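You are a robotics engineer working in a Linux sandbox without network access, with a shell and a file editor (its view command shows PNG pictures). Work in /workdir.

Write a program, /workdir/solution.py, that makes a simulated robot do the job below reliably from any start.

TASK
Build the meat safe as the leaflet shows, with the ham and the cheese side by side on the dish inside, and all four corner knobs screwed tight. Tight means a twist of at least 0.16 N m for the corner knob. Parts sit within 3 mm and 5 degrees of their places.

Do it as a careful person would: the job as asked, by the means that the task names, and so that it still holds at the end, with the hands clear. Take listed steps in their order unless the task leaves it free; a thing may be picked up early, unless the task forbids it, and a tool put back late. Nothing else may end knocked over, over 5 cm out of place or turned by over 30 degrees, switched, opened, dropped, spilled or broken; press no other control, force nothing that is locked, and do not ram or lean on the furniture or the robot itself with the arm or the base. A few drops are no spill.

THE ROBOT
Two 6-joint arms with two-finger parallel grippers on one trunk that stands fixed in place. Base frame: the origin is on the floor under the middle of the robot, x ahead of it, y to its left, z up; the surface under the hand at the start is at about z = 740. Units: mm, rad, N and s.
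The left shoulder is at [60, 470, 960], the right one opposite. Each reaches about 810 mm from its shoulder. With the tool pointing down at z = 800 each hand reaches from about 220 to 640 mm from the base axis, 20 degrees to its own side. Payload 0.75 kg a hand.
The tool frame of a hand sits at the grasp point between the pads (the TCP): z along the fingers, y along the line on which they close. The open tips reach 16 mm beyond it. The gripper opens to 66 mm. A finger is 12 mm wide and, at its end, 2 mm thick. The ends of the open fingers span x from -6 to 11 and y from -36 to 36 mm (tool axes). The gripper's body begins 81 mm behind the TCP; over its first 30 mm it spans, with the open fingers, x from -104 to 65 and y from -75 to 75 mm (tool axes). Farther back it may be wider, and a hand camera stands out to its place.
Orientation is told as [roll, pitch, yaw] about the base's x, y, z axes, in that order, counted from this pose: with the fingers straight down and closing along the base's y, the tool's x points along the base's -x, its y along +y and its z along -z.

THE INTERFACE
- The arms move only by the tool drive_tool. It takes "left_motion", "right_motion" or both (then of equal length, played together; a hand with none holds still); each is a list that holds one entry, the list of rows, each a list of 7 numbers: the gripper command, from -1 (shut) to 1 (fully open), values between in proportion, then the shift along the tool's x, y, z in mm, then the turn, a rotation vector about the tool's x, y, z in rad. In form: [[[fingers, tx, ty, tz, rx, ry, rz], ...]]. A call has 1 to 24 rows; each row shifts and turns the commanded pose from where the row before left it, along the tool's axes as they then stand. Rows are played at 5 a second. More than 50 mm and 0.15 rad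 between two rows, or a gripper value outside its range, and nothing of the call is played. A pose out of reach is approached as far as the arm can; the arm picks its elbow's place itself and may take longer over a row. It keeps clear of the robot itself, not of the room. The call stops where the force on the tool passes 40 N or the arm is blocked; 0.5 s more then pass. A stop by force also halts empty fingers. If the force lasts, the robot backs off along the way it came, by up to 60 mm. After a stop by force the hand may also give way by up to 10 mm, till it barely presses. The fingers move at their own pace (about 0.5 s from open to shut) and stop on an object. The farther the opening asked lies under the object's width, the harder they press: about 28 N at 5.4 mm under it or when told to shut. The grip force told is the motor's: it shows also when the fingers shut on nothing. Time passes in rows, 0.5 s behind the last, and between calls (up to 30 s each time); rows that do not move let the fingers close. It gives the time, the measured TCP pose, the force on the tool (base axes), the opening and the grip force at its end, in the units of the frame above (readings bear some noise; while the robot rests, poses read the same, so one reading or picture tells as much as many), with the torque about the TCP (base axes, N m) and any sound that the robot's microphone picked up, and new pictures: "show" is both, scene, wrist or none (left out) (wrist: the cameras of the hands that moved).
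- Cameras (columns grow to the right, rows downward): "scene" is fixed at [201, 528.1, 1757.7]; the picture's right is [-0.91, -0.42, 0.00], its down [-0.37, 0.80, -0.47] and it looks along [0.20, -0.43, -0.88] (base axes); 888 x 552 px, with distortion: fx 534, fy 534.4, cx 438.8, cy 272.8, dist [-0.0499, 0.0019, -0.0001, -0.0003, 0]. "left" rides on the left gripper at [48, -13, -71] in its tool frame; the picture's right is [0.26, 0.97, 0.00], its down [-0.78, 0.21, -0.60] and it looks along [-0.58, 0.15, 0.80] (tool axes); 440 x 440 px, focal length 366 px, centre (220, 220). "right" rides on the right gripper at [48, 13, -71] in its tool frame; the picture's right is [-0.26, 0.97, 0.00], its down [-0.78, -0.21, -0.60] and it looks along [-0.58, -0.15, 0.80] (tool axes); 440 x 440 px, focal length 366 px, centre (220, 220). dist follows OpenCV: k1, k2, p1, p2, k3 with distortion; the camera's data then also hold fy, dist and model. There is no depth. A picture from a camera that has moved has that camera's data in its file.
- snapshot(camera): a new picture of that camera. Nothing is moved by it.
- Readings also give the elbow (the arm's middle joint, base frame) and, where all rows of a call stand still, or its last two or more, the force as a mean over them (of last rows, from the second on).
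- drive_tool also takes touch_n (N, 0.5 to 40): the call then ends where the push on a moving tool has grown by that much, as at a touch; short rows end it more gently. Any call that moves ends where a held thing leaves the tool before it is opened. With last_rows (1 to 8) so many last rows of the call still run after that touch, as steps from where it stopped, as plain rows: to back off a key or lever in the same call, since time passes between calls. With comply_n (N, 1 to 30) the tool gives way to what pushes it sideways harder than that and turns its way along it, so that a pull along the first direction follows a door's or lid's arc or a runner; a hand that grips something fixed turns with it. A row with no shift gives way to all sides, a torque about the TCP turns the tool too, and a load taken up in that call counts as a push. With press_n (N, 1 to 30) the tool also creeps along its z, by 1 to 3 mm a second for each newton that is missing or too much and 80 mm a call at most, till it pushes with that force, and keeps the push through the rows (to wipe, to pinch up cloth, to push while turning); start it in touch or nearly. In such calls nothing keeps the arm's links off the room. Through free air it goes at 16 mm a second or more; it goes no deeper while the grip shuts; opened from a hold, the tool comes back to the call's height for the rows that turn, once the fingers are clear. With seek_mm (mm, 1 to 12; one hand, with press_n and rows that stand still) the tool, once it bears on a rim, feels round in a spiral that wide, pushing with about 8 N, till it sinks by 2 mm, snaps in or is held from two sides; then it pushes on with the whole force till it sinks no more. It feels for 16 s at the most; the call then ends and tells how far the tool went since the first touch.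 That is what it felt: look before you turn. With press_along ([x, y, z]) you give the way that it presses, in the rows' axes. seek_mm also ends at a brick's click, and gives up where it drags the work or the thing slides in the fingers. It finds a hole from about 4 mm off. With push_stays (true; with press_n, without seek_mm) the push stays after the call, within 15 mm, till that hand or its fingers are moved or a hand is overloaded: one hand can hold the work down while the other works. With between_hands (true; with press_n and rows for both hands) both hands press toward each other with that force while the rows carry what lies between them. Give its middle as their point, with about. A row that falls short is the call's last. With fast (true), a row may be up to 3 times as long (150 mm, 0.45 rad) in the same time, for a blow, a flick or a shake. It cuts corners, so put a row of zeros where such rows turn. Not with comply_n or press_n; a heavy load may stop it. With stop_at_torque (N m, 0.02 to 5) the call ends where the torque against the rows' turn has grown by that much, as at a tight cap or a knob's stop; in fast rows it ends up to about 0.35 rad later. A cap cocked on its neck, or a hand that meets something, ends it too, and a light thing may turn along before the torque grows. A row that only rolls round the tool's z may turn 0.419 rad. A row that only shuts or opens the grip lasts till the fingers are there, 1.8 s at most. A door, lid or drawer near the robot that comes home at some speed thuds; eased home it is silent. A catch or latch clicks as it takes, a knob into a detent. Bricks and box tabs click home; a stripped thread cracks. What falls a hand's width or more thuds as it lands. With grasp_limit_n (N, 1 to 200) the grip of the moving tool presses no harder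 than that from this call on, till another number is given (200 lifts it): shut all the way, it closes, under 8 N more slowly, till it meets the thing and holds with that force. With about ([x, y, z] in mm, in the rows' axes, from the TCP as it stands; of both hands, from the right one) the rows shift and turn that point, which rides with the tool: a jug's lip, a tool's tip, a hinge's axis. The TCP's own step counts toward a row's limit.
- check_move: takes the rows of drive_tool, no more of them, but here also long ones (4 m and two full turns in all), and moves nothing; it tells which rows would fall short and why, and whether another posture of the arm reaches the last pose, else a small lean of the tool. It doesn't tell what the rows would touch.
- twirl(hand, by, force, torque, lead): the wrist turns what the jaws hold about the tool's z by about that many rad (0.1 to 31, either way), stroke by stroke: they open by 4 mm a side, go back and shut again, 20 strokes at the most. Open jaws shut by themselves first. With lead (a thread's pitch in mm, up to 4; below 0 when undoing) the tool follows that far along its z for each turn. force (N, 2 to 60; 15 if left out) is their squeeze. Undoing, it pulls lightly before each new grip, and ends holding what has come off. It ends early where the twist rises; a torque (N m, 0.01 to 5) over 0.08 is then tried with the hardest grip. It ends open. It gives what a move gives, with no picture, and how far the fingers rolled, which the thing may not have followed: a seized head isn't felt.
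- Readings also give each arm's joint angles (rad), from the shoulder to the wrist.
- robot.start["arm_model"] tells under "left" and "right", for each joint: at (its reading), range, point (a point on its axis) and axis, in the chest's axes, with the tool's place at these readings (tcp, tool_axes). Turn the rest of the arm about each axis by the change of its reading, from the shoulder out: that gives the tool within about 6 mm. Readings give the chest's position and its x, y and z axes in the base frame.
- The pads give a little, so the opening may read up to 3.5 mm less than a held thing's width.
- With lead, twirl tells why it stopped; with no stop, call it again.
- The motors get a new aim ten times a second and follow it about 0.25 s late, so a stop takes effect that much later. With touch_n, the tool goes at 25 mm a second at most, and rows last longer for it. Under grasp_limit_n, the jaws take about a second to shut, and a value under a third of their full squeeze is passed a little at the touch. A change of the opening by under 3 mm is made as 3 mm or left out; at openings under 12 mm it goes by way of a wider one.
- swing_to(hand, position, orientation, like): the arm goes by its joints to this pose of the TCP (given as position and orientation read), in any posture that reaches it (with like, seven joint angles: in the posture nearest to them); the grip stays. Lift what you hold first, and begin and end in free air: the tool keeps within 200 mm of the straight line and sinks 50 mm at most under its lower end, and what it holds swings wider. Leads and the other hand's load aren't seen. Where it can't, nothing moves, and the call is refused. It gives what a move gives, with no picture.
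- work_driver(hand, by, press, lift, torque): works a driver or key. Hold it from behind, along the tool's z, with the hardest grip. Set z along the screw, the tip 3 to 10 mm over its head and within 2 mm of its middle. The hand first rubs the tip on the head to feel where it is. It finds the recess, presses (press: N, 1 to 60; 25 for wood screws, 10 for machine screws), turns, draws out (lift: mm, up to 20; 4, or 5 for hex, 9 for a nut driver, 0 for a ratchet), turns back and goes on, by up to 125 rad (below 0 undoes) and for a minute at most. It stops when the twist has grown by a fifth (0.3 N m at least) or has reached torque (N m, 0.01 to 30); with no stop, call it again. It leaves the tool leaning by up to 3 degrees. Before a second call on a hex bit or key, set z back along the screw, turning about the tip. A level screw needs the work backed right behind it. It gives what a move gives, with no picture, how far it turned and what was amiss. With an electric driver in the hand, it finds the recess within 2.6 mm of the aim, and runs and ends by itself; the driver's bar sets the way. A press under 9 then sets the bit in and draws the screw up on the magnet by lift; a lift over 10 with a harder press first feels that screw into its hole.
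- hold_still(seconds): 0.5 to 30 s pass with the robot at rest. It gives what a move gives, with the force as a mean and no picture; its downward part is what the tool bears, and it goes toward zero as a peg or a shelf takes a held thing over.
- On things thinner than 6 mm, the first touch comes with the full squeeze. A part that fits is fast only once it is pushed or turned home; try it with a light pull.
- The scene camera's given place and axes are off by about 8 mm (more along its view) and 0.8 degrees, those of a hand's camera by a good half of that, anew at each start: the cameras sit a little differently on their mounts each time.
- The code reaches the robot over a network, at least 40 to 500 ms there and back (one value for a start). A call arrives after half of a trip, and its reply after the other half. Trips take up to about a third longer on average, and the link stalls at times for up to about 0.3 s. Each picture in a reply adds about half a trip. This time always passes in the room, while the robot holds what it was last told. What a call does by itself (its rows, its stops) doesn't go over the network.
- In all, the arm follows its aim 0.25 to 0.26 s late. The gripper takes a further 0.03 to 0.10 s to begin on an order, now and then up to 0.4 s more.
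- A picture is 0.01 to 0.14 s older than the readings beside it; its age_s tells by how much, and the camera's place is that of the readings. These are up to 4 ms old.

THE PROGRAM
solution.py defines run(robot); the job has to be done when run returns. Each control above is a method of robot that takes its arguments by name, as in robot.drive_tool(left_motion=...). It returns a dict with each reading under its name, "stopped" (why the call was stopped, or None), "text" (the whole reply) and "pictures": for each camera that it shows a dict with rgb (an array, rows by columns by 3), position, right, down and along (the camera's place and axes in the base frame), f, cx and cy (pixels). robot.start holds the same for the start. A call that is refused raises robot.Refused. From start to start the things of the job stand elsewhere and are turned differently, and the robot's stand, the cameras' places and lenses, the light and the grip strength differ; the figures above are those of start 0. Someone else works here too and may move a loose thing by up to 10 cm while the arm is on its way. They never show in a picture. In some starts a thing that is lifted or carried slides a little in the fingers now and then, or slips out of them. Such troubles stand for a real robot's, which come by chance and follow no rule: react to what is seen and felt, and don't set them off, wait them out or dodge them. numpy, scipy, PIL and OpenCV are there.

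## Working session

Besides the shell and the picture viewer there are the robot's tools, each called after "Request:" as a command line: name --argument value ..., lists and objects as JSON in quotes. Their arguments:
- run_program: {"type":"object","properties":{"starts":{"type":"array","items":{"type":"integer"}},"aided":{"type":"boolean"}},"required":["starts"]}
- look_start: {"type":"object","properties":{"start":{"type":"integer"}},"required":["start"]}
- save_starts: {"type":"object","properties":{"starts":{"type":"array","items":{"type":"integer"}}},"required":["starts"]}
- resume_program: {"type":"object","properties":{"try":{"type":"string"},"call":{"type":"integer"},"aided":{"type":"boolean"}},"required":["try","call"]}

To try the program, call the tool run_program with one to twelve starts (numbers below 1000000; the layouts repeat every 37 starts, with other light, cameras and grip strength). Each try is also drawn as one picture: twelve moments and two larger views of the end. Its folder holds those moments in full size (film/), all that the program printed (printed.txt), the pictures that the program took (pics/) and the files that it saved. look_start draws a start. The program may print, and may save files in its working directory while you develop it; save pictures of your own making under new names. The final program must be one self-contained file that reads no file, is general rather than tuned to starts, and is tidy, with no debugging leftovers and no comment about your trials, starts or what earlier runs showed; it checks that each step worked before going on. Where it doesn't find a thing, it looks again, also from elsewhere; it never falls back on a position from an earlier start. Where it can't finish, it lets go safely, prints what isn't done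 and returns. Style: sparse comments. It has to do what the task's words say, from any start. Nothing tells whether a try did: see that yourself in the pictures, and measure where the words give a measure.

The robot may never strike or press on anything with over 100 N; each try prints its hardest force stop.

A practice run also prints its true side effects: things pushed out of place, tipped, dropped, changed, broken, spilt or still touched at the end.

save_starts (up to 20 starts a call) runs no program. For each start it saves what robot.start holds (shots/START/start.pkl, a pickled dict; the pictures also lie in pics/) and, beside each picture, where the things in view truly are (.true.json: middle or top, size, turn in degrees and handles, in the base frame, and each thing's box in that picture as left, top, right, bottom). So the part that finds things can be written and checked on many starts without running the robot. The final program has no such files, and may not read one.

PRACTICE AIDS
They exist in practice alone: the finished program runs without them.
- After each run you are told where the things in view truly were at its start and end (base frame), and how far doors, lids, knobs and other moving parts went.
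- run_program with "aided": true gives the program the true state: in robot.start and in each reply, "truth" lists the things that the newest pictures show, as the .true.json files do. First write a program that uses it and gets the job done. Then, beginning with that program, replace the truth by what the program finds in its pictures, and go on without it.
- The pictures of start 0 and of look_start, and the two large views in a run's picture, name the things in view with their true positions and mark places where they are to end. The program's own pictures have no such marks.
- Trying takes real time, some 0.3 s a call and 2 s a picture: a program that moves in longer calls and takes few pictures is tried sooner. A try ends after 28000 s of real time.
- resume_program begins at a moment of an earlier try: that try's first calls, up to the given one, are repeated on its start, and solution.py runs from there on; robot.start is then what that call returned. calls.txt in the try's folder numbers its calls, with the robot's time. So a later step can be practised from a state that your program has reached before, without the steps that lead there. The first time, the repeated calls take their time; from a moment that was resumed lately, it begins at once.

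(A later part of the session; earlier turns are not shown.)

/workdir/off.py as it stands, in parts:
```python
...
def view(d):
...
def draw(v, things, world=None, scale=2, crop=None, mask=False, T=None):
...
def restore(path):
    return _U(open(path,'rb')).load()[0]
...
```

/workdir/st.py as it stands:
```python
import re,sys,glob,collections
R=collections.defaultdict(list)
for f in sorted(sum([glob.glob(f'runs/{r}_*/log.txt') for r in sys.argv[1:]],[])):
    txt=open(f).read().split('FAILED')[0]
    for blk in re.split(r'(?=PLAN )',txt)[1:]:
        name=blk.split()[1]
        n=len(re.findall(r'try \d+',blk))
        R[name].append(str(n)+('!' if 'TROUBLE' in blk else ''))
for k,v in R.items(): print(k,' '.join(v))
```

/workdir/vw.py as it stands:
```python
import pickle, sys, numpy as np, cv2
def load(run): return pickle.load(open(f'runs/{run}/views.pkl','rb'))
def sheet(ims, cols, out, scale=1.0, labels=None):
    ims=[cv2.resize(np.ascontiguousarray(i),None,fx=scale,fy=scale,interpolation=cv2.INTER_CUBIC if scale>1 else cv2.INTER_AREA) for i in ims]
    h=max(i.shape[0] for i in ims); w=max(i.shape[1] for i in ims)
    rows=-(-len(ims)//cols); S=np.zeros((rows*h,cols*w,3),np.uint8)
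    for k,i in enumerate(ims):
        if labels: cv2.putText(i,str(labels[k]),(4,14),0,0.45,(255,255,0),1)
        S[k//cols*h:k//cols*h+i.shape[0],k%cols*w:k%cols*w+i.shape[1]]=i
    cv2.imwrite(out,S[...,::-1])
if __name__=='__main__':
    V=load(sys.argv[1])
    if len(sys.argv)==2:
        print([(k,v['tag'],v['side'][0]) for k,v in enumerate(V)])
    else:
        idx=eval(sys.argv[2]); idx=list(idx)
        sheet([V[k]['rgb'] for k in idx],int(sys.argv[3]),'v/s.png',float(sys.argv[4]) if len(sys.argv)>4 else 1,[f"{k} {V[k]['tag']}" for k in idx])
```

Request:
run_program --starts '[212,213,214,215,216,217,218,219,220,221,222,223]'

```text
start 212: the program ran to its end; ended at 754 s after 277 calls; force stops 0; side effects: none; picture: runs/048_start212/film.png
truly, at the start (base frame, mm): safe base middle [404.0, 55.0, 754.0], turned -92.0 degrees; larder dish middle [587.0, 83.0, 749.0], turned -103.0 degrees; piece of ham middle [580.0, -77.0, 759.0], turned 129.0 degrees; small cheese middle [551.0, -247.0, 758.0], turned -145.0 degrees; corner post middle [358.0, 250.0, 829.0], turned -85.0 degrees; corner post middle [418.0, 255.0, 829.0], turned -175.0 degrees; corner post middle [477.0, 260.0, 829.0], turned -85.0 degrees; corner post middle [537.0, 264.0, 829.0], turned 5.0 degrees; long mesh panel middle [459.0, 481.0, 810.0], turned 25.0 degrees; short mesh panel middle [480.0, 438.0, 810.0], turned 25.0 degrees; long mesh panel middle [500.0, 394.0, 810.0], turned 25.0 degrees; short mesh panel middle [521.0, 351.0, 810.0], turned 25.0 degrees; top frame middle [391.0, -215.0, 746.0], turned -88.0 degrees; mesh lid middle [708.0, -304.0, 759.0], turned 159.0 degrees; corner knob middle [315.0, -379.0, 750.0], turned -49.0 degrees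; corner knob middle [301.0, -458.0, 750.0], turned 132.0 degrees
truly, at the end (base frame, mm): safe base middle [404.0, 55.0, 754.0], turned -91.0 degrees; larder dish middle [404.0, 55.0, 774.0], turned 89.0 degrees; piece of ham middle [405.0, 64.0, 788.0], turned 112.0 degrees; small cheese middle [551.0, -247.0, 758.0], turned -145.0 degrees; corner post middle [358.0, 250.0, 829.0], turned -85.0 degrees; corner post middle [418.0, 255.0, 829.0], turned -175.0 degrees; corner post middle [477.0, 260.0, 829.0], turned -85.0 degrees; corner post middle [537.0, 264.0, 829.0], turned 5.0 degrees; long mesh panel middle [459.0, 481.0, 810.0], turned 25.0 degrees; short mesh panel middle [480.0, 438.0, 810.0], turned 25.0 degrees; long mesh panel middle [500.0, 394.0, 810.0], turned 25.0 degrees; short mesh panel middle [521.0, 351.0, 810.0], turned 25.0 degrees; top frame middle [391.0, -215.0, 746.0], turned -88.0 degrees; mesh lid middle [708.0, -304.0, 759.0], turned 159.0 degrees; corner knob middle [315.0, -379.0, 750.0], turned -49.0 degrees; corner knob middle [301.0, -458.0, 750.0], turned 132.0 degrees
FAILED ('set_ham',) the ham is not to be seen

start 213: the program ran to its end; ended at 2422 s after 1344 calls; force stops 0; side effects: none; picture: runs/048_start213/film.png
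truly, at the start (base frame, mm): safe base middle [357.0, 50.0, 754.0], turned -85.0 degrees; larder dish middle [577.0, 77.0, 749.0], turned -68.0 degrees; piece of ham middle [617.0, -75.0, 759.0], turned 150.0 degrees; small cheese middle [614.0, -211.0, 758.0], turned 94.0 degrees; corner post middle [344.0, 221.0, 829.0], turned -87.0 degrees; corner post middle [404.0, 224.0, 829.0], turned -177.0 degrees; corner post middle [464.0, 228.0, 829.0], turned -87.0 degrees; corner post middle [524.0, 232.0, 829.0], turned 3.0 degrees; long mesh panel middle [427.0, 492.0, 810.0], turned 24.0 degrees; short mesh panel middle [446.0, 448.0, 810.0], turned 24.0 degrees; long mesh panel middle [465.0, 404.0, 810.0], turned 24.0 degrees; short mesh panel middle [484.0, 360.0, 810.0], turned 24.0 degrees; top frame middle [416.0, -221.0, 746.0], turned -98.0 degrees; mesh lid middle [611.0, -471.0, 759.0], turned 5.0 degrees; corner knob middle [391.0, -397.0, 750.0], turned 28.0 degrees; corner knob middle [390.0, -546.0, 750.0], turned -98.0 degrees
truly, at the end (base frame, mm): safe base middle [356.0, 51.0, 754.0], turned -85.0 degrees; larder dish middle [356.0, 52.0, 774.0], turned -85.0 degrees; piece of ham middle [354.0, 87.0, 788.0], turned -85.0 degrees; small cheese middle [360.0, 17.0, 787.0], turned 175.0 degrees; corner post middle [420.0, 154.0, 834.0], turned -177.0 degrees; corner post middle [276.0, 141.0, 834.0], turned -88.0 degrees; corner post middle [294.0, -52.0, 834.0], turned 2.0 degrees; long mesh panel middle [285.0, 44.0, 831.0], turned -85.0 degrees; short mesh panel middle [347.0, 148.0, 831.0], turned -175.0 degrees; long mesh panel middle [428.0, 58.0, 831.0], turned -85.0 degrees; short mesh panel middle [365.0, -45.0, 831.0], turned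 -174.0 degrees; top frame middle [357.0, 50.0, 900.0], turned 95.0 degrees; mesh lid middle [356.0, 50.0, 918.0], turned 95.0 degrees; corner knob middle [294.0, -52.0, 916.0], turned 104.0 degrees; corner knob middle [437.0, -39.0, 916.0], turned -150.0 degrees; corner knob middle [276.0, 141.0, 916.0], turned 27.0 degrees
DONE calls 1344

start 214: the program ran to its end; ended at 2661 s after 1603 calls; force stops 0; side effects: none; picture: runs/048_start214/film.png
truly, at the start (base frame, mm): safe base middle [460.0, -110.0, 754.0], turned -92.0 degrees; larder dish middle [649.0, -49.0, 749.0], turned -79.0 degrees; piece of ham middle [660.0, -200.0, 759.0], turned 119.0 degrees; small cheese middle [598.0, -289.0, 758.0], turned -104.0 degrees; corner post middle [404.0, 103.0, 829.0], turned -93.0 degrees; corner post middle [464.0, 99.0, 829.0], turned 177.0 degrees; corner post middle [523.0, 96.0, 829.0], turned -93.0 degrees; corner post middle [583.0, 92.0, 829.0], turned -3.0 degrees; long mesh panel middle [507.0, 327.0, 810.0], turned 24.0 degrees; short mesh panel middle [526.0, 284.0, 810.0], turned 24.0 degrees; long mesh panel middle [546.0, 240.0, 810.0], turned 24.0 degrees; short mesh panel middle [566.0, 196.0, 810.0], turned 24.0 degrees; top frame middle [433.0, -377.0, 746.0], turned -87.0 degrees; mesh lid middle [729.0, -437.0, 759.0], turned -160.0 degrees; corner knob middle [425.0, -578.0, 750.0], turned 34.0 degrees; corner knob middle [550.0, -579.0, 750.0], turned 116.0 degrees
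truly, at the end (base frame, mm): safe base middle [460.0, -110.0, 754.0], turned -92.0 degrees; larder dish middle [459.0, -111.0, 774.0], turned -92.0 degrees; corner post middle [529.0, -209.0, 834.0], turned 86.0 degrees; corner post middle [385.0, -205.0, 834.0], turned -5.0 degrees; corner post middle [391.0, -10.0, 834.0], turned -92.0 degrees; long mesh panel middle [388.0, -108.0, 831.0], turned -92.0 degrees; short mesh panel middle [463.0, -13.0, 831.0], turned 178.0 degrees; long mesh panel middle [532.0, -112.0, 831.0], turned -91.0 degrees; short mesh panel middle [458.0, -207.0, 831.0], turned 179.0 degrees; top frame middle [461.0, -109.0, 900.0], turned 88.0 degrees; mesh lid middle [461.0, -110.0, 918.0], turned -92.0 degrees; corner knob middle [529.0, -209.0, 916.0], turned -113.0 degrees; corner knob middle [391.0, -10.0, 916.0], turned -63.0 degrees; corner knob middle [534.0, -15.0, 916.0], turned -116.0 degrees; corner knob middle [385.0, -205.0, 916.0], turned -109.0 degrees
DONE calls 1603

start 215: the program ran to its end; ended at 2309 s after 1334 calls; force stops 0; side effects: none; picture: runs/048_start215/film.png
truly, at the start (base frame, mm): safe base middle [360.0, -40.0, 754.0], turned -87.0 degrees; larder dish middle [551.0, -44.0, 749.0], turned 104.0 degrees; piece of ham middle [486.0, -219.0, 759.0], turned -113.0 degrees; small cheese middle [516.0, -319.0, 758.0], turned -67.0 degrees; corner post middle [278.0, 120.0, 829.0], turned -89.0 degrees; corner post middle [338.0, 121.0, 829.0], turned -179.0 degrees; corner post middle [398.0, 122.0, 829.0], turned -89.0 degrees; corner post middle [458.0, 123.0, 829.0], turned 1.0 degrees; long mesh panel middle [368.0, 343.0, 810.0], turned 28.0 degrees; short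 mesh panel middle [390.0, 301.0, 810.0], turned 28.0 degrees; long mesh panel middle [413.0, 259.0, 810.0], turned 28.0 degrees; short mesh panel middle [435.0, 216.0, 810.0], turned 28.0 degrees; top frame middle [320.0, -311.0, 746.0], turned -91.0 degrees; mesh lid middle [615.0, -464.0, 759.0], turned -21.0 degrees; corner knob middle [285.0, -520.0, 750.0], turned 117.0 degrees; corner knob middle [380.0, -563.0, 750.0], turned 26.0 degrees
truly, at the end (base frame, mm): safe base middle [360.0, -40.0, 754.0], turned -87.0 degrees; larder dish middle [359.0, -40.0, 774.0], turned 93.0 degrees; piece of ham middle [358.0, -3.0, 788.0], turned -88.0 degrees; small cheese middle [362.0, -75.0, 787.0], turned 53.0 degrees; corner post middle [426.0, 61.0, 834.0], turned -180.0 degrees; corner post middle [437.0, -133.0, 834.0], turned 91.0 degrees; corner post middle [282.0, 53.0, 834.0], turned -90.0 degrees; corner post middle [293.0, -141.0, 834.0], turned 0.0 degrees; long mesh panel middle [287.0, -44.0, 831.0], turned -86.0 degrees; short mesh panel middle [355.0, 57.0, 831.0], turned -176.0 degrees; long mesh panel middle [431.0, -35.0, 831.0], turned -87.0 degrees; short mesh panel middle [365.0, -137.0, 831.0], turned -176.0 degrees; top frame middle [361.0, -39.0, 900.0], turned 93.0 degrees; mesh lid middle [360.0, -39.0, 918.0], turned 93.0 degrees; corner knob middle [293.0, -141.0, 916.0], turned -76.0 degrees; corner knob middle [282.0, 53.0, 916.0], turned 12.0 degrees
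DONE calls 1334

start 216: the program ran to its end; ended at 3165 s after 1570 calls; force stops 0; side effects: none; picture: runs/048_start216/film.png
truly, at the start (base frame, mm): safe base middle [461.0, 72.0, 754.0], turned -90.0 degrees; larder dish middle [628.0, 100.0, 749.0], turned -92.0 degrees; piece of ham middle [687.0, -108.0, 759.0], turned 6.0 degrees; small cheese middle [642.0, -210.0, 758.0], turned -1.0 degrees; corner post middle [385.0, 228.0, 829.0], turned -90.0 degrees; corner post middle [445.0, 228.0, 829.0], turned -180.0 degrees; corner post middle [505.0, 228.0, 829.0], turned -90.0 degrees; corner post middle [565.0, 228.0, 829.0], turned 0.0 degrees; long mesh panel middle [544.0, 444.0, 810.0], turned 26.0 degrees; short mesh panel middle [565.0, 401.0, 810.0], turned 26.0 degrees; long mesh panel middle [586.0, 358.0, 810.0], turned 26.0 degrees; short mesh panel middle [607.0, 315.0, 810.0], turned 26.0 degrees; top frame middle [452.0, -210.0, 746.0], turned -76.0 degrees; mesh lid middle [688.0, -417.0, 759.0], turned 115.0 degrees; corner knob middle [357.0, -400.0, 750.0], turned 134.0 degrees; corner knob middle [464.0, -374.0, 750.0], turned -69.0 degrees
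truly, at the end (base frame, mm): safe base middle [460.0, 71.0, 754.0], turned -90.0 degrees; larder dish middle [459.0, 72.0, 774.0], turned -90.0 degrees; piece of ham middle [460.0, 106.0, 788.0], turned -90.0 degrees; small cheese middle [459.0, 35.0, 787.0], turned 61.0 degrees; corner post middle [532.0, -26.0, 834.0], turned 87.0 degrees; corner post middle [388.0, 169.0, 834.0], turned -93.0 degrees; corner post middle [387.0, -25.0, 834.0], turned -3.0 degrees; long mesh panel middle [388.0, 72.0, 831.0], turned -90.0 degrees; short mesh panel middle [461.0, 168.0, 831.0], turned 0.0 degrees; long mesh panel middle [532.0, 72.0, 831.0], turned -90.0 degrees; short mesh panel middle [460.0, -25.0, 831.0], turned -180.0 degrees; top frame middle [460.0, 72.0, 900.0], turned -90.0 degrees; mesh lid middle [461.0, 73.0, 918.0], turned 90.0 degrees; corner knob middle [532.0, -26.0, 916.0], turned -136.0 degrees; corner knob middle [533.0, 168.0, 916.0], turned 97.0 degrees; corner knob middle [387.0, -25.0, 916.0], turned -171.0 degrees
DONE calls 1570

start 217: the program ran to its end; ended at 2656 s after 1487 calls; force stops 0; side effects: none; picture: runs/048_start217/film.png
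truly, at the start (base frame, mm): safe base middle [431.0, 19.0, 754.0], turned -91.0 degrees; larder dish middle [595.0, 52.0, 749.0], turned -91.0 degrees; piece of ham middle [616.0, -166.0, 759.0], turned 17.0 degrees; small cheese middle [640.0, -293.0, 758.0], turned 141.0 degrees; corner post middle [385.0, 178.0, 829.0], turned -90.0 degrees; corner post middle [445.0, 178.0, 829.0], turned -180.0 degrees; corner post middle [505.0, 178.0, 829.0], turned -90.0 degrees; corner post middle [565.0, 178.0, 829.0], turned 0.0 degrees; long mesh panel middle [568.0, 396.0, 810.0], turned -17.0 degrees; short mesh panel middle [554.0, 350.0, 810.0], turned -17.0 degrees; long mesh panel middle [541.0, 304.0, 810.0], turned -17.0 degrees; short mesh panel middle [527.0, 258.0, 810.0], turned -17.0 degrees; top frame middle [430.0, -270.0, 746.0], turned -94.0 degrees; mesh lid middle [751.0, -441.0, 759.0], turned -99.0 degrees; corner knob middle [369.0, -438.0, 750.0], turned -153.0 degrees; corner knob middle [438.0, -528.0, 750.0], turned 15.0 degrees
truly, at the end (base frame, mm): safe base middle [431.0, 18.0, 754.0], turned -91.0 degrees; larder dish middle [430.0, 18.0, 774.0], turned -91.0 degrees; piece of ham middle [430.0, 53.0, 788.0], turned 90.0 degrees; small cheese middle [430.0, -16.0, 787.0], turned -158.0 degrees; corner post middle [501.0, -80.0, 834.0], turned 87.0 degrees; corner post middle [505.0, 114.0, 834.0], turned 176.0 degrees; corner post middle [362.0, 117.0, 834.0], turned -92.0 degrees; corner post middle [357.0, -77.0, 834.0], turned -4.0 degrees; long mesh panel middle [503.0, 18.0, 831.0], turned -91.0 degrees; short mesh panel middle [433.0, 116.0, 831.0], turned -1.0 degrees; long mesh panel middle [359.0, 20.0, 831.0], turned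 -91.0 degrees; short mesh panel middle [429.0, -79.0, 831.0], turned 179.0 degrees; top frame middle [432.0, 18.0, 900.0], turned 89.0 degrees; mesh lid middle [432.0, 19.0, 918.0], turned -91.0 degrees; corner knob middle [357.0, -78.0, 917.0], turned -28.0 degrees; corner knob middle [501.0, -80.0, 916.0], turned 154.0 degrees
DONE calls 1487

start 218: the program ran to its end; ended at 2337 s after 1231 calls; force stops 0; side effects: none; picture: runs/048_start218/film.png
truly, at the start (base frame, mm): safe base middle [391.0, -44.0, 754.0], turned -93.0 degrees; larder dish middle [589.0, 2.0, 749.0], turned -86.0 degrees; piece of ham middle [528.0, -258.0, 759.0], turned 89.0 degrees; small cheese middle [613.0, -341.0, 758.0], turned -178.0 degrees; corner post middle [324.0, 129.0, 829.0], turned -92.0 degrees; corner post middle [384.0, 126.0, 829.0], turned 178.0 degrees; corner post middle [444.0, 124.0, 829.0], turned -92.0 degrees; corner post middle [504.0, 122.0, 829.0], turned -2.0 degrees; long mesh panel middle [467.0, 352.0, 810.0], turned -4.0 degrees; short mesh panel middle [463.0, 304.0, 810.0], turned -4.0 degrees; long mesh panel middle [459.0, 256.0, 810.0], turned -4.0 degrees; short mesh panel middle [456.0, 208.0, 810.0], turned -4.0 degrees; top frame middle [363.0, -312.0, 746.0], turned -92.0 degrees; mesh lid middle [592.0, -496.0, 759.0], turned 89.0 degrees; corner knob middle [425.0, -489.0, 750.0], turned 153.0 degrees; corner knob middle [359.0, -603.0, 750.0], turned 154.0 degrees
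truly, at the end (base frame, mm): safe base middle [391.0, -44.0, 754.0], turned -94.0 degrees; larder dish middle [390.0, -45.0, 774.0], turned -94.0 degrees; piece of ham middle [394.0, -10.0, 788.0], turned 85.0 degrees; small cheese middle [389.0, -78.0, 787.0], turned -74.0 degrees; corner post middle [456.0, -145.0, 834.0], turned 84.0 degrees; corner post middle [325.0, 57.0, 834.0], turned -97.0 degrees; corner post middle [313.0, -136.0, 834.0], turned -7.0 degrees; long mesh panel middle [319.0, -39.0, 831.0], turned 87.0 degrees; short mesh panel middle [397.0, 53.0, 831.0], turned -3.0 degrees; long mesh panel middle [463.0, -48.0, 831.0], turned -93.0 degrees; short mesh panel middle [385.0, -141.0, 831.0], turned 177.0 degrees; top frame middle [392.0, -44.0, 900.0], turned 86.0 degrees; mesh lid middle [392.0, -44.0, 918.0], turned 86.0 degrees; corner knob middle [313.0, -136.0, 916.0], turned -156.0 degrees; corner knob middle [469.0, 48.0, 916.0], turned -120.0 degrees; corner knob middle [456.0, -145.0, 916.0], turned -129.0 degrees
DONE calls 1231

start 219: the program ran to its end; ended at 2639 s after 1536 calls; force stops 0; side effects: none; picture: runs/048_start219/film.png
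truly, at the start (base frame, mm): safe base middle [453.0, -98.0, 754.0], turned -87.0 degrees; larder dish middle [628.0, -115.0, 749.0], turned -94.0 degrees; piece of ham middle [577.0, -351.0, 759.0], turned -168.0 degrees; small cheese middle [724.0, -398.0, 758.0], turned -91.0 degrees; corner post middle [376.0, 80.0, 829.0], turned -95.0 degrees; corner post middle [436.0, 75.0, 829.0], turned 175.0 degrees; corner post middle [496.0, 69.0, 829.0], turned -95.0 degrees; corner post middle [556.0, 64.0, 829.0], turned -5.0 degrees; long mesh panel middle [478.0, 313.0, 810.0], turned -7.0 degrees; short mesh panel middle [473.0, 265.0, 810.0], turned -7.0 degrees; long mesh panel middle [467.0, 217.0, 810.0], turned -7.0 degrees; short mesh panel middle [462.0, 170.0, 810.0], turned -7.0 degrees; top frame middle [424.0, -363.0, 746.0], turned -93.0 degrees; mesh lid middle [723.0, -579.0, 759.0], turned 137.0 degrees; corner knob middle [487.0, -534.0, 750.0], turned -93.0 degrees; corner knob middle [341.0, -576.0, 750.0], turned -73.0 degrees
truly, at the end (base frame, mm): safe base middle [453.0, -98.0, 754.0], turned -88.0 degrees; larder dish middle [452.0, -99.0, 774.0], turned 92.0 degrees; piece of ham middle [452.0, -63.0, 788.0], turned 92.0 degrees; small cheese middle [454.0, -134.0, 787.0], turned 26.0 degrees; corner post middle [521.0, 2.0, 834.0], turned -180.0 degrees; corner post middle [529.0, -192.0, 834.0], turned 90.0 degrees; corner post middle [385.0, -199.0, 834.0], turned -1.0 degrees; corner post middle [377.0, -4.0, 834.0], turned -88.0 degrees; long mesh panel middle [382.0, -101.0, 831.0], turned -87.0 degrees; short mesh panel middle [449.0, -1.0, 831.0], turned 2.0 degrees; long mesh panel middle [525.0, -95.0, 831.0], turned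 -87.0 degrees; short mesh panel middle [458.0, -195.0, 831.0], turned -177.0 degrees; top frame middle [454.0, -98.0, 900.0], turned 93.0 degrees; mesh lid middle [453.0, -99.0, 918.0], turned -87.0 degrees; corner knob middle [377.0, -3.0, 917.0], turned 41.0 degrees; corner knob middle [385.0, -199.0, 916.0], turned 4.0 degrees
DONE calls 1536

start 220: the program ran to its end; ended at 2424 s after 1342 calls; force stops 0; side effects: none; picture: runs/048_start220/film.png
truly, at the start (base frame, mm): safe base middle [402.0, 15.0, 754.0], turned -88.0 degrees; larder dish middle [599.0, 58.0, 749.0], turned -95.0 degrees; piece of ham middle [634.0, -139.0, 759.0], turned -142.0 degrees; small cheese middle [553.0, -269.0, 758.0], turned -144.0 degrees; corner post middle [307.0, 194.0, 829.0], turned -95.0 degrees; corner post middle [367.0, 189.0, 829.0], turned 175.0 degrees; corner post middle [427.0, 184.0, 829.0], turned -95.0 degrees; corner post middle [486.0, 179.0, 829.0], turned -5.0 degrees; long mesh panel middle [475.0, 434.0, 810.0], turned -18.0 degrees; short mesh panel middle [460.0, 388.0, 810.0], turned -18.0 degrees; long mesh panel middle [445.0, 342.0, 810.0], turned -18.0 degrees; short mesh panel middle [431.0, 297.0, 810.0], turned -18.0 degrees; top frame middle [397.0, -263.0, 746.0], turned -96.0 degrees; mesh lid middle [740.0, -346.0, 759.0], turned -86.0 degrees; corner knob middle [276.0, -482.0, 750.0], turned 74.0 degrees; corner knob middle [428.0, -475.0, 750.0], turned -65.0 degrees
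truly, at the end (base frame, mm): safe base middle [401.0, 17.0, 754.0], turned -89.0 degrees; larder dish middle [402.0, 17.0, 774.0], turned -89.0 degrees; piece of ham middle [400.0, 54.0, 788.0], turned -89.0 degrees; corner post middle [471.0, 116.0, 834.0], turned 179.0 degrees; corner post middle [476.0, -78.0, 834.0], turned 89.0 degrees; corner post middle [327.0, 112.0, 834.0], turned -90.0 degrees; corner post middle [332.0, -82.0, 834.0], turned -1.0 degrees; long mesh panel middle [474.0, 19.0, 831.0], turned -88.0 degrees; short mesh panel middle [399.0, 114.0, 831.0], turned 2.0 degrees; long mesh panel middle [329.0, 15.0, 831.0], turned -88.0 degrees; short mesh panel middle [404.0, -80.0, 831.0], turned -178.0 degrees; top frame middle [401.0, 17.0, 900.0], turned 91.0 degrees; mesh lid middle [400.0, 17.0, 918.0], turned -88.0 degrees; corner knob middle [332.0, -82.0, 916.0], turned 155.0 degrees; corner knob middle [327.0, 111.0, 916.0], turned -56.0 degrees; corner knob middle [471.0, 116.0, 916.0], turned 139.0 degrees
DONE calls 1342

start 221: the program ran to its end; ended at 2608 s after 1399 calls; force stops 0; side effects: none; picture: runs/048_start221/film.png
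truly, at the start (base frame, mm): safe base middle [379.0, 7.0, 754.0], turned -102.0 degrees; larder dish middle [578.0, -13.0, 749.0], turned -92.0 degrees; piece of ham middle [562.0, -140.0, 759.0], turned 99.0 degrees; small cheese middle [591.0, -238.0, 758.0], turned -100.0 degrees; corner post middle [321.0, 185.0, 829.0], turned -87.0 degrees; corner post middle [381.0, 188.0, 829.0], turned -177.0 degrees; corner post middle [441.0, 191.0, 829.0], turned -87.0 degrees; corner post middle [501.0, 194.0, 829.0], turned 3.0 degrees; long mesh panel middle [462.0, 436.0, 810.0], turned -24.0 degrees; short mesh panel middle [443.0, 392.0, 810.0], turned -24.0 degrees; long mesh panel middle [424.0, 348.0, 810.0], turned -24.0 degrees; short mesh panel middle [404.0, 304.0, 810.0], turned -24.0 degrees; top frame middle [402.0, -275.0, 746.0], turned -89.0 degrees; mesh lid middle [734.0, -365.0, 759.0], turned 87.0 degrees; corner knob middle [289.0, -460.0, 750.0], turned -45.0 degrees; corner knob middle [426.0, -540.0, 750.0], turned -148.0 degrees
truly, at the end (base frame, mm): safe base middle [379.0, 7.0, 754.0], turned -102.0 degrees; larder dish middle [378.0, 6.0, 774.0], turned -102.0 degrees; piece of ham middle [387.0, 39.0, 788.0], turned 78.0 degrees; small cheese middle [372.0, -29.0, 787.0], turned 60.0 degrees; corner post middle [429.0, -103.0, 834.0], turned 75.0 degrees; corner post middle [470.0, 86.0, 834.0], turned 166.0 degrees; corner post middle [288.0, -73.0, 834.0], turned -15.0 degrees; corner post middle [328.0, 117.0, 834.0], turned -105.0 degrees; long mesh panel middle [449.0, -8.0, 831.0], turned -102.0 degrees; short mesh panel middle [359.0, -88.0, 831.0], turned 168.0 degrees; long mesh panel middle [308.0, 22.0, 831.0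], turned -101.0 degrees; short mesh panel middle [399.0, 102.0, 831.0], turned -12.0 degrees; top frame middle [379.0, 7.0, 900.0], turned 78.0 degrees; mesh lid middle [379.0, 7.0, 918.0], turned 78.0 degrees; corner knob middle [289.0, -73.0, 917.0], turned 114.0 degrees; corner knob middle [328.0, 117.0, 917.0], turned -137.0 degrees
DONE calls 1399

start 222: the program ran to its end; ended at 2494 s after 1405 calls; force stops 0; side effects: none; picture: runs/048_start222/film.png
truly, at the start (base frame, mm): safe base middle [375.0, 69.0, 754.0], turned -88.0 degrees; larder dish middle [608.0, 68.0, 749.0], turned -82.0 degrees; piece of ham middle [635.0, -78.0, 759.0], turned -5.0 degrees; small cheese middle [608.0, -222.0, 758.0], turned -171.0 degrees; corner post middle [359.0, 231.0, 829.0], turned -90.0 degrees; corner post middle [419.0, 231.0, 829.0], turned -180.0 degrees; corner post middle [479.0, 231.0, 829.0], turned -90.0 degrees; corner post middle [539.0, 231.0, 829.0], turned 0.0 degrees; long mesh panel middle [435.0, 438.0, 810.0], turned 2.0 degrees; short mesh panel middle [437.0, 390.0, 810.0], turned 2.0 degrees; long mesh panel middle [439.0, 342.0, 810.0], turned 2.0 degrees; short mesh panel middle [441.0, 294.0, 810.0], turned 2.0 degrees; top frame middle [383.0, -214.0, 746.0], turned -98.0 degrees; mesh lid middle [621.0, -412.0, 759.0], turned 39.0 degrees; corner knob middle [346.0, -374.0, 750.0], turned 147.0 degrees; corner knob middle [277.0, -401.0, 750.0], turned -40.0 degrees
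truly, at the end (base frame, mm): safe base middle [375.0, 69.0, 754.0], turned -88.0 degrees; larder dish middle [374.0, 69.0, 774.0], turned -88.0 degrees; piece of ham middle [374.0, 104.0, 788.0], turned -90.0 degrees; small cheese middle [377.0, 34.0, 787.0], turned -100.0 degrees; corner post middle [450.0, -26.0, 834.0], turned 91.0 degrees; corner post middle [444.0, 168.0, 834.0], turned 179.0 degrees; corner post middle [301.0, 164.0, 834.0], turned -91.0 degrees; corner post middle [305.0, -31.0, 834.0], turned 1.0 degrees; long mesh panel middle [303.0, 67.0, 831.0], turned -88.0 degrees; short mesh panel middle [373.0, 166.0, 831.0], turned -178.0 degrees; long mesh panel middle [447.0, 71.0, 831.0], turned 92.0 degrees; short mesh panel middle [378.0, -28.0, 831.0], turned -178.0 degrees; top frame middle [375.0, 69.0, 900.0], turned 92.0 degrees; mesh lid middle [376.0, 69.0, 918.0], turned 92.0 degrees; corner knob middle [305.0, -31.0, 917.0], turned -78.0 degrees; corner knob middle [450.0, -25.0, 917.0], turned 105.0 degrees
DONE calls 1405

start 223: the program ran to its end; ended at 2983 s after 1560 calls; force stops 0; side effects: none; picture: runs/048_start223/film.png
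truly, at the start (base frame, mm): safe base middle [359.0, 56.0, 754.0], turned -96.0 degrees; larder dish middle [540.0, 82.0, 749.0], turned 90.0 degrees; piece of ham middle [550.0, -94.0, 759.0], turned -93.0 degrees; small cheese middle [472.0, -170.0, 758.0], turned 94.0 degrees; corner post middle [314.0, 225.0, 829.0], turned -81.0 degrees; corner post middle [373.0, 234.0, 829.0], turned -171.0 degrees; corner post middle [433.0, 243.0, 829.0], turned -81.0 degrees; corner post middle [492.0, 252.0, 829.0], turned 9.0 degrees; long mesh panel middle [415.0, 492.0, 810.0], turned -4.0 degrees; short mesh panel middle [412.0, 444.0, 810.0], turned -4.0 degrees; long mesh panel middle [408.0, 397.0, 810.0], turned -4.0 degrees; short mesh panel middle [404.0, 349.0, 810.0], turned -4.0 degrees; top frame middle [333.0, -214.0, 746.0], turned -90.0 degrees; mesh lid middle [631.0, -332.0, 759.0], turned -166.0 degrees; corner knob middle [311.0, -368.0, 750.0], turned 49.0 degrees; corner knob middle [324.0, -532.0, 750.0], turned -65.0 degrees
truly, at the end (base frame, mm): safe base middle [359.0, 56.0, 754.0], turned -96.0 degrees; larder dish middle [358.0, 57.0, 774.0], turned 84.0 degrees; piece of ham middle [362.0, 93.0, 788.0], turned -96.0 degrees; corner post middle [440.0, 145.0, 834.0], turned 171.0 degrees; corner post middle [298.0, 160.0, 834.0], turned -98.0 degrees; corner post middle [420.0, -47.0, 834.0], turned 83.0 degrees; corner post middle [278.0, -32.0, 834.0], turned -8.0 degrees; long mesh panel middle [288.0, 64.0, 831.0], turned -96.0 degrees; short mesh panel middle [370.0, 153.0, 831.0], turned 175.0 degrees; long mesh panel middle [430.0, 49.0, 831.0], turned 84.0 degrees; short mesh panel middle [349.0, -40.0, 831.0], turned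 175.0 degrees; top frame middle [360.0, 56.0, 900.0], turned 84.0 degrees; mesh lid middle [360.0, 57.0, 918.0], turned -96.0 degrees; corner knob middle [278.0, -32.0, 917.0], turned -16.0 degrees; corner knob middle [298.0, 160.0, 916.0], turned -59.0 degrees; corner knob middle [420.0, -47.0, 917.0], turned -57.0 degrees
DONE calls 1560
```

```bash
cd /workdir; grep -n "TROUBLE\|STOP\|FAILED" runs/048_start*/log.txt | cut -c1-200; sed -n '/CHECKPOINT set_dish/,$p' runs/048_start212/log.txt | cut -c1-220 | head -70;  python3 st.py 048
```

```text
runs/048_start212/log.txt:72:   try 2 TROUBLE the right arm cannot reach [401.  90. 819.]
runs/048_start212/log.txt:74:   STOP 234 drive_tool stopped in row 24 (right hand): the held thing left the tool; the commanded pose is now the measured one
runs/048_start212/log.txt:75:TROUBLE right arm stopped: stopped in row 24 (right hand): the held thing left the tool; the commanded pose is now the measured one
runs/048_start212/log.txt:100:FAILED the ham is not to be seen
runs/048_start213/log.txt:304:   refind knob [266, 267] share 0.00 of 48 TROUBLE the knob is not where it was
runs/048_start214/log.txt:40:   STOP 111 drive_tool stopped in row 5 (right hand): the held thing left the tool; the commanded pose is now the measured one
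runs/048_start214/log.txt:41:TROUBLE right arm stopped: stopped in row 5 (right hand): the held thing left the tool; the commanded pose is now the measured one
runs/048_start216/log.txt:49:   refind cheese [55] share 0.02 of 48 TROUBLE the cheese is not where it was
runs/048_start223/log.txt:395:   try 5 TROUBLE the right arm cannot reach [364.  61. 953.]
CHECKPOINT set_dish call 184 cpu 96
PLAN ham right 3.4 tilt 30 [-1.82  0.   29.98] lean  to [35.  0.  0.] yaw 0.0 lean 0.0 call 184
   refind ham [64] share 0.88 of 42 moved [ 0.39  1.17  0.03  0.   -0.    0.02]
   refind ham [64, 65] share 0.77 of 43 moved [ 0.09  1.07  0.26  0.   -0.   -0.05]
   refind ham [64, 65, 66] share 0.62 of 48 moved [ 0.24 -2.08 -0.87  0.   -0.    0.21]
   shut 54.6 miss [-0.31 -0.61  0.57  0.22 -0.05 -0.08]
   study ham [67] share 0.63 of 36 moved [ 1.03 -0.51 10.46  4.83 -1.67  0.13]
PLAN ham right 0.7 tilt 30 [-3.64  3.29 39.24]   to [35.  0.  0.] yaw 0.0 lean 0.0 call 199
   study ham [68, 69, 70] share 0.70 of 117 moved [ 2.54 -0.76 -1.32 -4.93  2.43  5.78] base 225/233 [ 0.1  -0.21  0.02]
   try 0 9:+1.6(1.5) 6:+0.5(1.4) 5:-4.1(2.0) 4:+3.2(0.8) 0:+1.1(1.3) -2:+3.3(1.8) [-0.4 -2.8 -0.3]
   study ham [71, 72] share 0.62 of 56 moved [ 0.33  0.26 -1.73  0.27  0.04  0.29] base 121/126 [-0.09  0.49 -0.05]
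   sits? across 2.2 up -0.3 turn 0.4
   study ham [73, 74] share 0.74 of 52 moved [-1.59 -0.21 -1.4  -1.12  3.33 -1.05] base 125/130 [-0.43  0.07  0.01]
   try 1 9:-0.2(0.9) 6:-0.9(1.3) 5:+0.2(0.8) 0:+1.4(1.7) -2:+3.3(2.0) [-1.3 -2.1  4.3]
   study ham [75, 76] share 0.63 of 54 moved [-1.16 -0.24 -2.55  0.12 -0.1   0.37] base 119/126 [ 0.25  0.13 -0.04]
   sits? across 2.0 up -1.1 turn 0.8
   study ham [77, 78] share 0.72 of 57 moved [ 0.69  0.54 -0.9  -3.24 -1.26 -1.83] base 122/128 [-0.35 -0.25 -0.01]
   try 2 TROUBLE the right arm cannot reach [401.  90. 819.]
PLAN ham right 3.6 tilt 32 [-1.91  0.31 41.3 ]   to [-15.   0.   0.] yaw 28.6 lean 0.0 call 233
   STOP 234 drive_tool stopped in row 24 (right hand): the held thing left the tool; the commanded pose is now the measured one
TROUBLE right arm stopped: stopped in row 24 (right hand): the held thing left the tool; the commanded pose is now the measured one
   find ham 0 0 [406.2  64.2 740. ] yaw 109.7 lean 0.0
   find ham 1 0 [406.2  64.2 740. ] yaw 109.7 lean 0.0
   fallen [0.28]
   find ham 2 0.28 [282.3 102.2 739.9] yaw 179.2 lean 0.0
   fallen [0.23]
   find ham 3 0.23 [282.  107.1 739.9] yaw 179.2 lean 0.0
   fallen [0.]
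   find ham 4 0.0 [406.2  64.2 740. ] yaw 109.7 lean 0.0
   fallen [0.28]
   find ham 5 0.28 [286.6  52.8 739.9] yaw 179.7 lean 0.0
   fallen [0.]
   find ham 6 0.0 [406.2  64.2 740. ] yaw 109.7 lean 0.0
   find ham 0 0 [406.2  64.2 740. ] yaw 109.7 lean 0.0
   find ham 1 0 [406.2  64.2 740. ] yaw 109.7 lean 0.0
   fallen [0.55]
   find ham 2 0.55 [700.9 -21.8 740. ] yaw 175.3 lean 0.0
   fallen [0.48]
   find ham 3 0.48 [699.5 -20.7 740. ] yaw 174.6 lean 0.0
   fallen [0.49]
   find ham 4 0.49 [698.7 -22.8 740. ] yaw 175.3 lean 0.0
   fallen [0.49]
   find ham 5 0.49 [698.7 -22.8 740. ] yaw 175.3 lean 0.0
   fallen [0.46]
   find ham 6 0.46 [699.9 -23.7 740. ] yaw 175.3 lean 0.0
FAILED the ham is not to be seen
Traceback (most recent call last):
  File "solution.py", line 1795, in locate
    views = self.find([thing], spot, 130, turns, step, 340, matcher=match_fallen)
  File "solution.py", line 1227, in find
    raise Failed(f"the {things[0].name} is not to be seen")
<run_path>.Failed: the ham is not to be seen

During handling of the above exception, another exception occurred:

Traceback (most recent call last):
  File "solution.py", line 2160, in steps
    getattr(job, step[0])(*step[1:])
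    ~~~~~~~~~~~~~~~~~~~~~^^^^^^^^^^^
  File "solution.py", line 1922, in set_ham
    self.install([self.ham], spots(35, 0), lambda: spots(-35, 0) + spots(-15, 0, 0.5, -0.5, 1, -1, np.pi / 2), fetch=self.fetch_ham)
    ~~~~~~~~~~~~^^^^^^^^^^^^^^^^^^^^^^^^^^^^^^^^^^^^^^^^^^^^^^^^^^^^^^^^^^^^^^^^^^^^^^^^^^^^^^^^^^^^^^^^^^^^^^^^^^^^^^^^^^^^^^^^^^^^
  File "solution.py", line 1861, in install
    self.recover(lost)
    ~~~~~~~~~~~~^^^^^^
  File "solution.py", line 1840, in recover
    self.locate(thing)
    ~~~~~~~~~~~^^^^^^^
  File "solution.py", line 1797, in locate
    views = self.find([thing], spot, 330, turns, step, 430, matcher=match_fallen)
dish 1 1 1 0! 1 1 1 1 1 1 1 1 1 1 1 1
ham 0 3! 0! 1 1 1 2 0 2 1 0 0 1 1 1 0 1 1 0 1 0 1 1 0 1
cheese 1 1 1 0! 1 2 1 1 1 1 1 1 2 2 5
post 1 1 5 1 8 3 1 1 2 1 1 1 1 1 1 4 1 2 2 2 5 1 1 1 1 1 4 1 1 1 1 1 1 1 1 2 2 1 1 1 3 2 1 1 1 1 2 1
panel 1 1 5 1 1 1 1 1 7 2 2 1 1 1 2 1 1 1 2 1 1 1 1 1 1 1 1 1 1 1 1 1 1 5 1 1 1 1 1 1 1 1 12 1
top 1 1 1 1 2 1 1 1 1 1 1 1
knob 1 1 0! 1 1 1 1 1 1 1 1 1 1 1 1 1 1 1 2 1 1 1 1 1 1 1 1 1 1 2 1 1 1 1 1 1 1 1 1 1 1 1 1 1 1 1 1 1
lid 1 1 1 1 6 3 1 2 1 1 6! 1 1
```

```bash
cd /workdir; cat > g9.py <<'EOF'
from off import *
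import sys
r=sys.argv[1]; D=load(r); j=restore(f'runs/{r}/ck_survey.pkl'); name=sys.argv[2]; out=[];lab=[]
for k in eval(sys.argv[3]):
    for t,(n,_,T) in zip(j.world,D[k]['things']): t.T=T
    out.append(draw(view(D[k]),[t for t in j.world if t.name==name],j.world,1.5)); lab.append(f"{k} {D[k]['tag']}")
sheet(out,4,'v/s.png',0.58,lab)
EOF
python3 g9.py 048_start212 ham "[64,66,67,68,69,70,71,72,77,78,79,80]"
```

```text
(no output)
```

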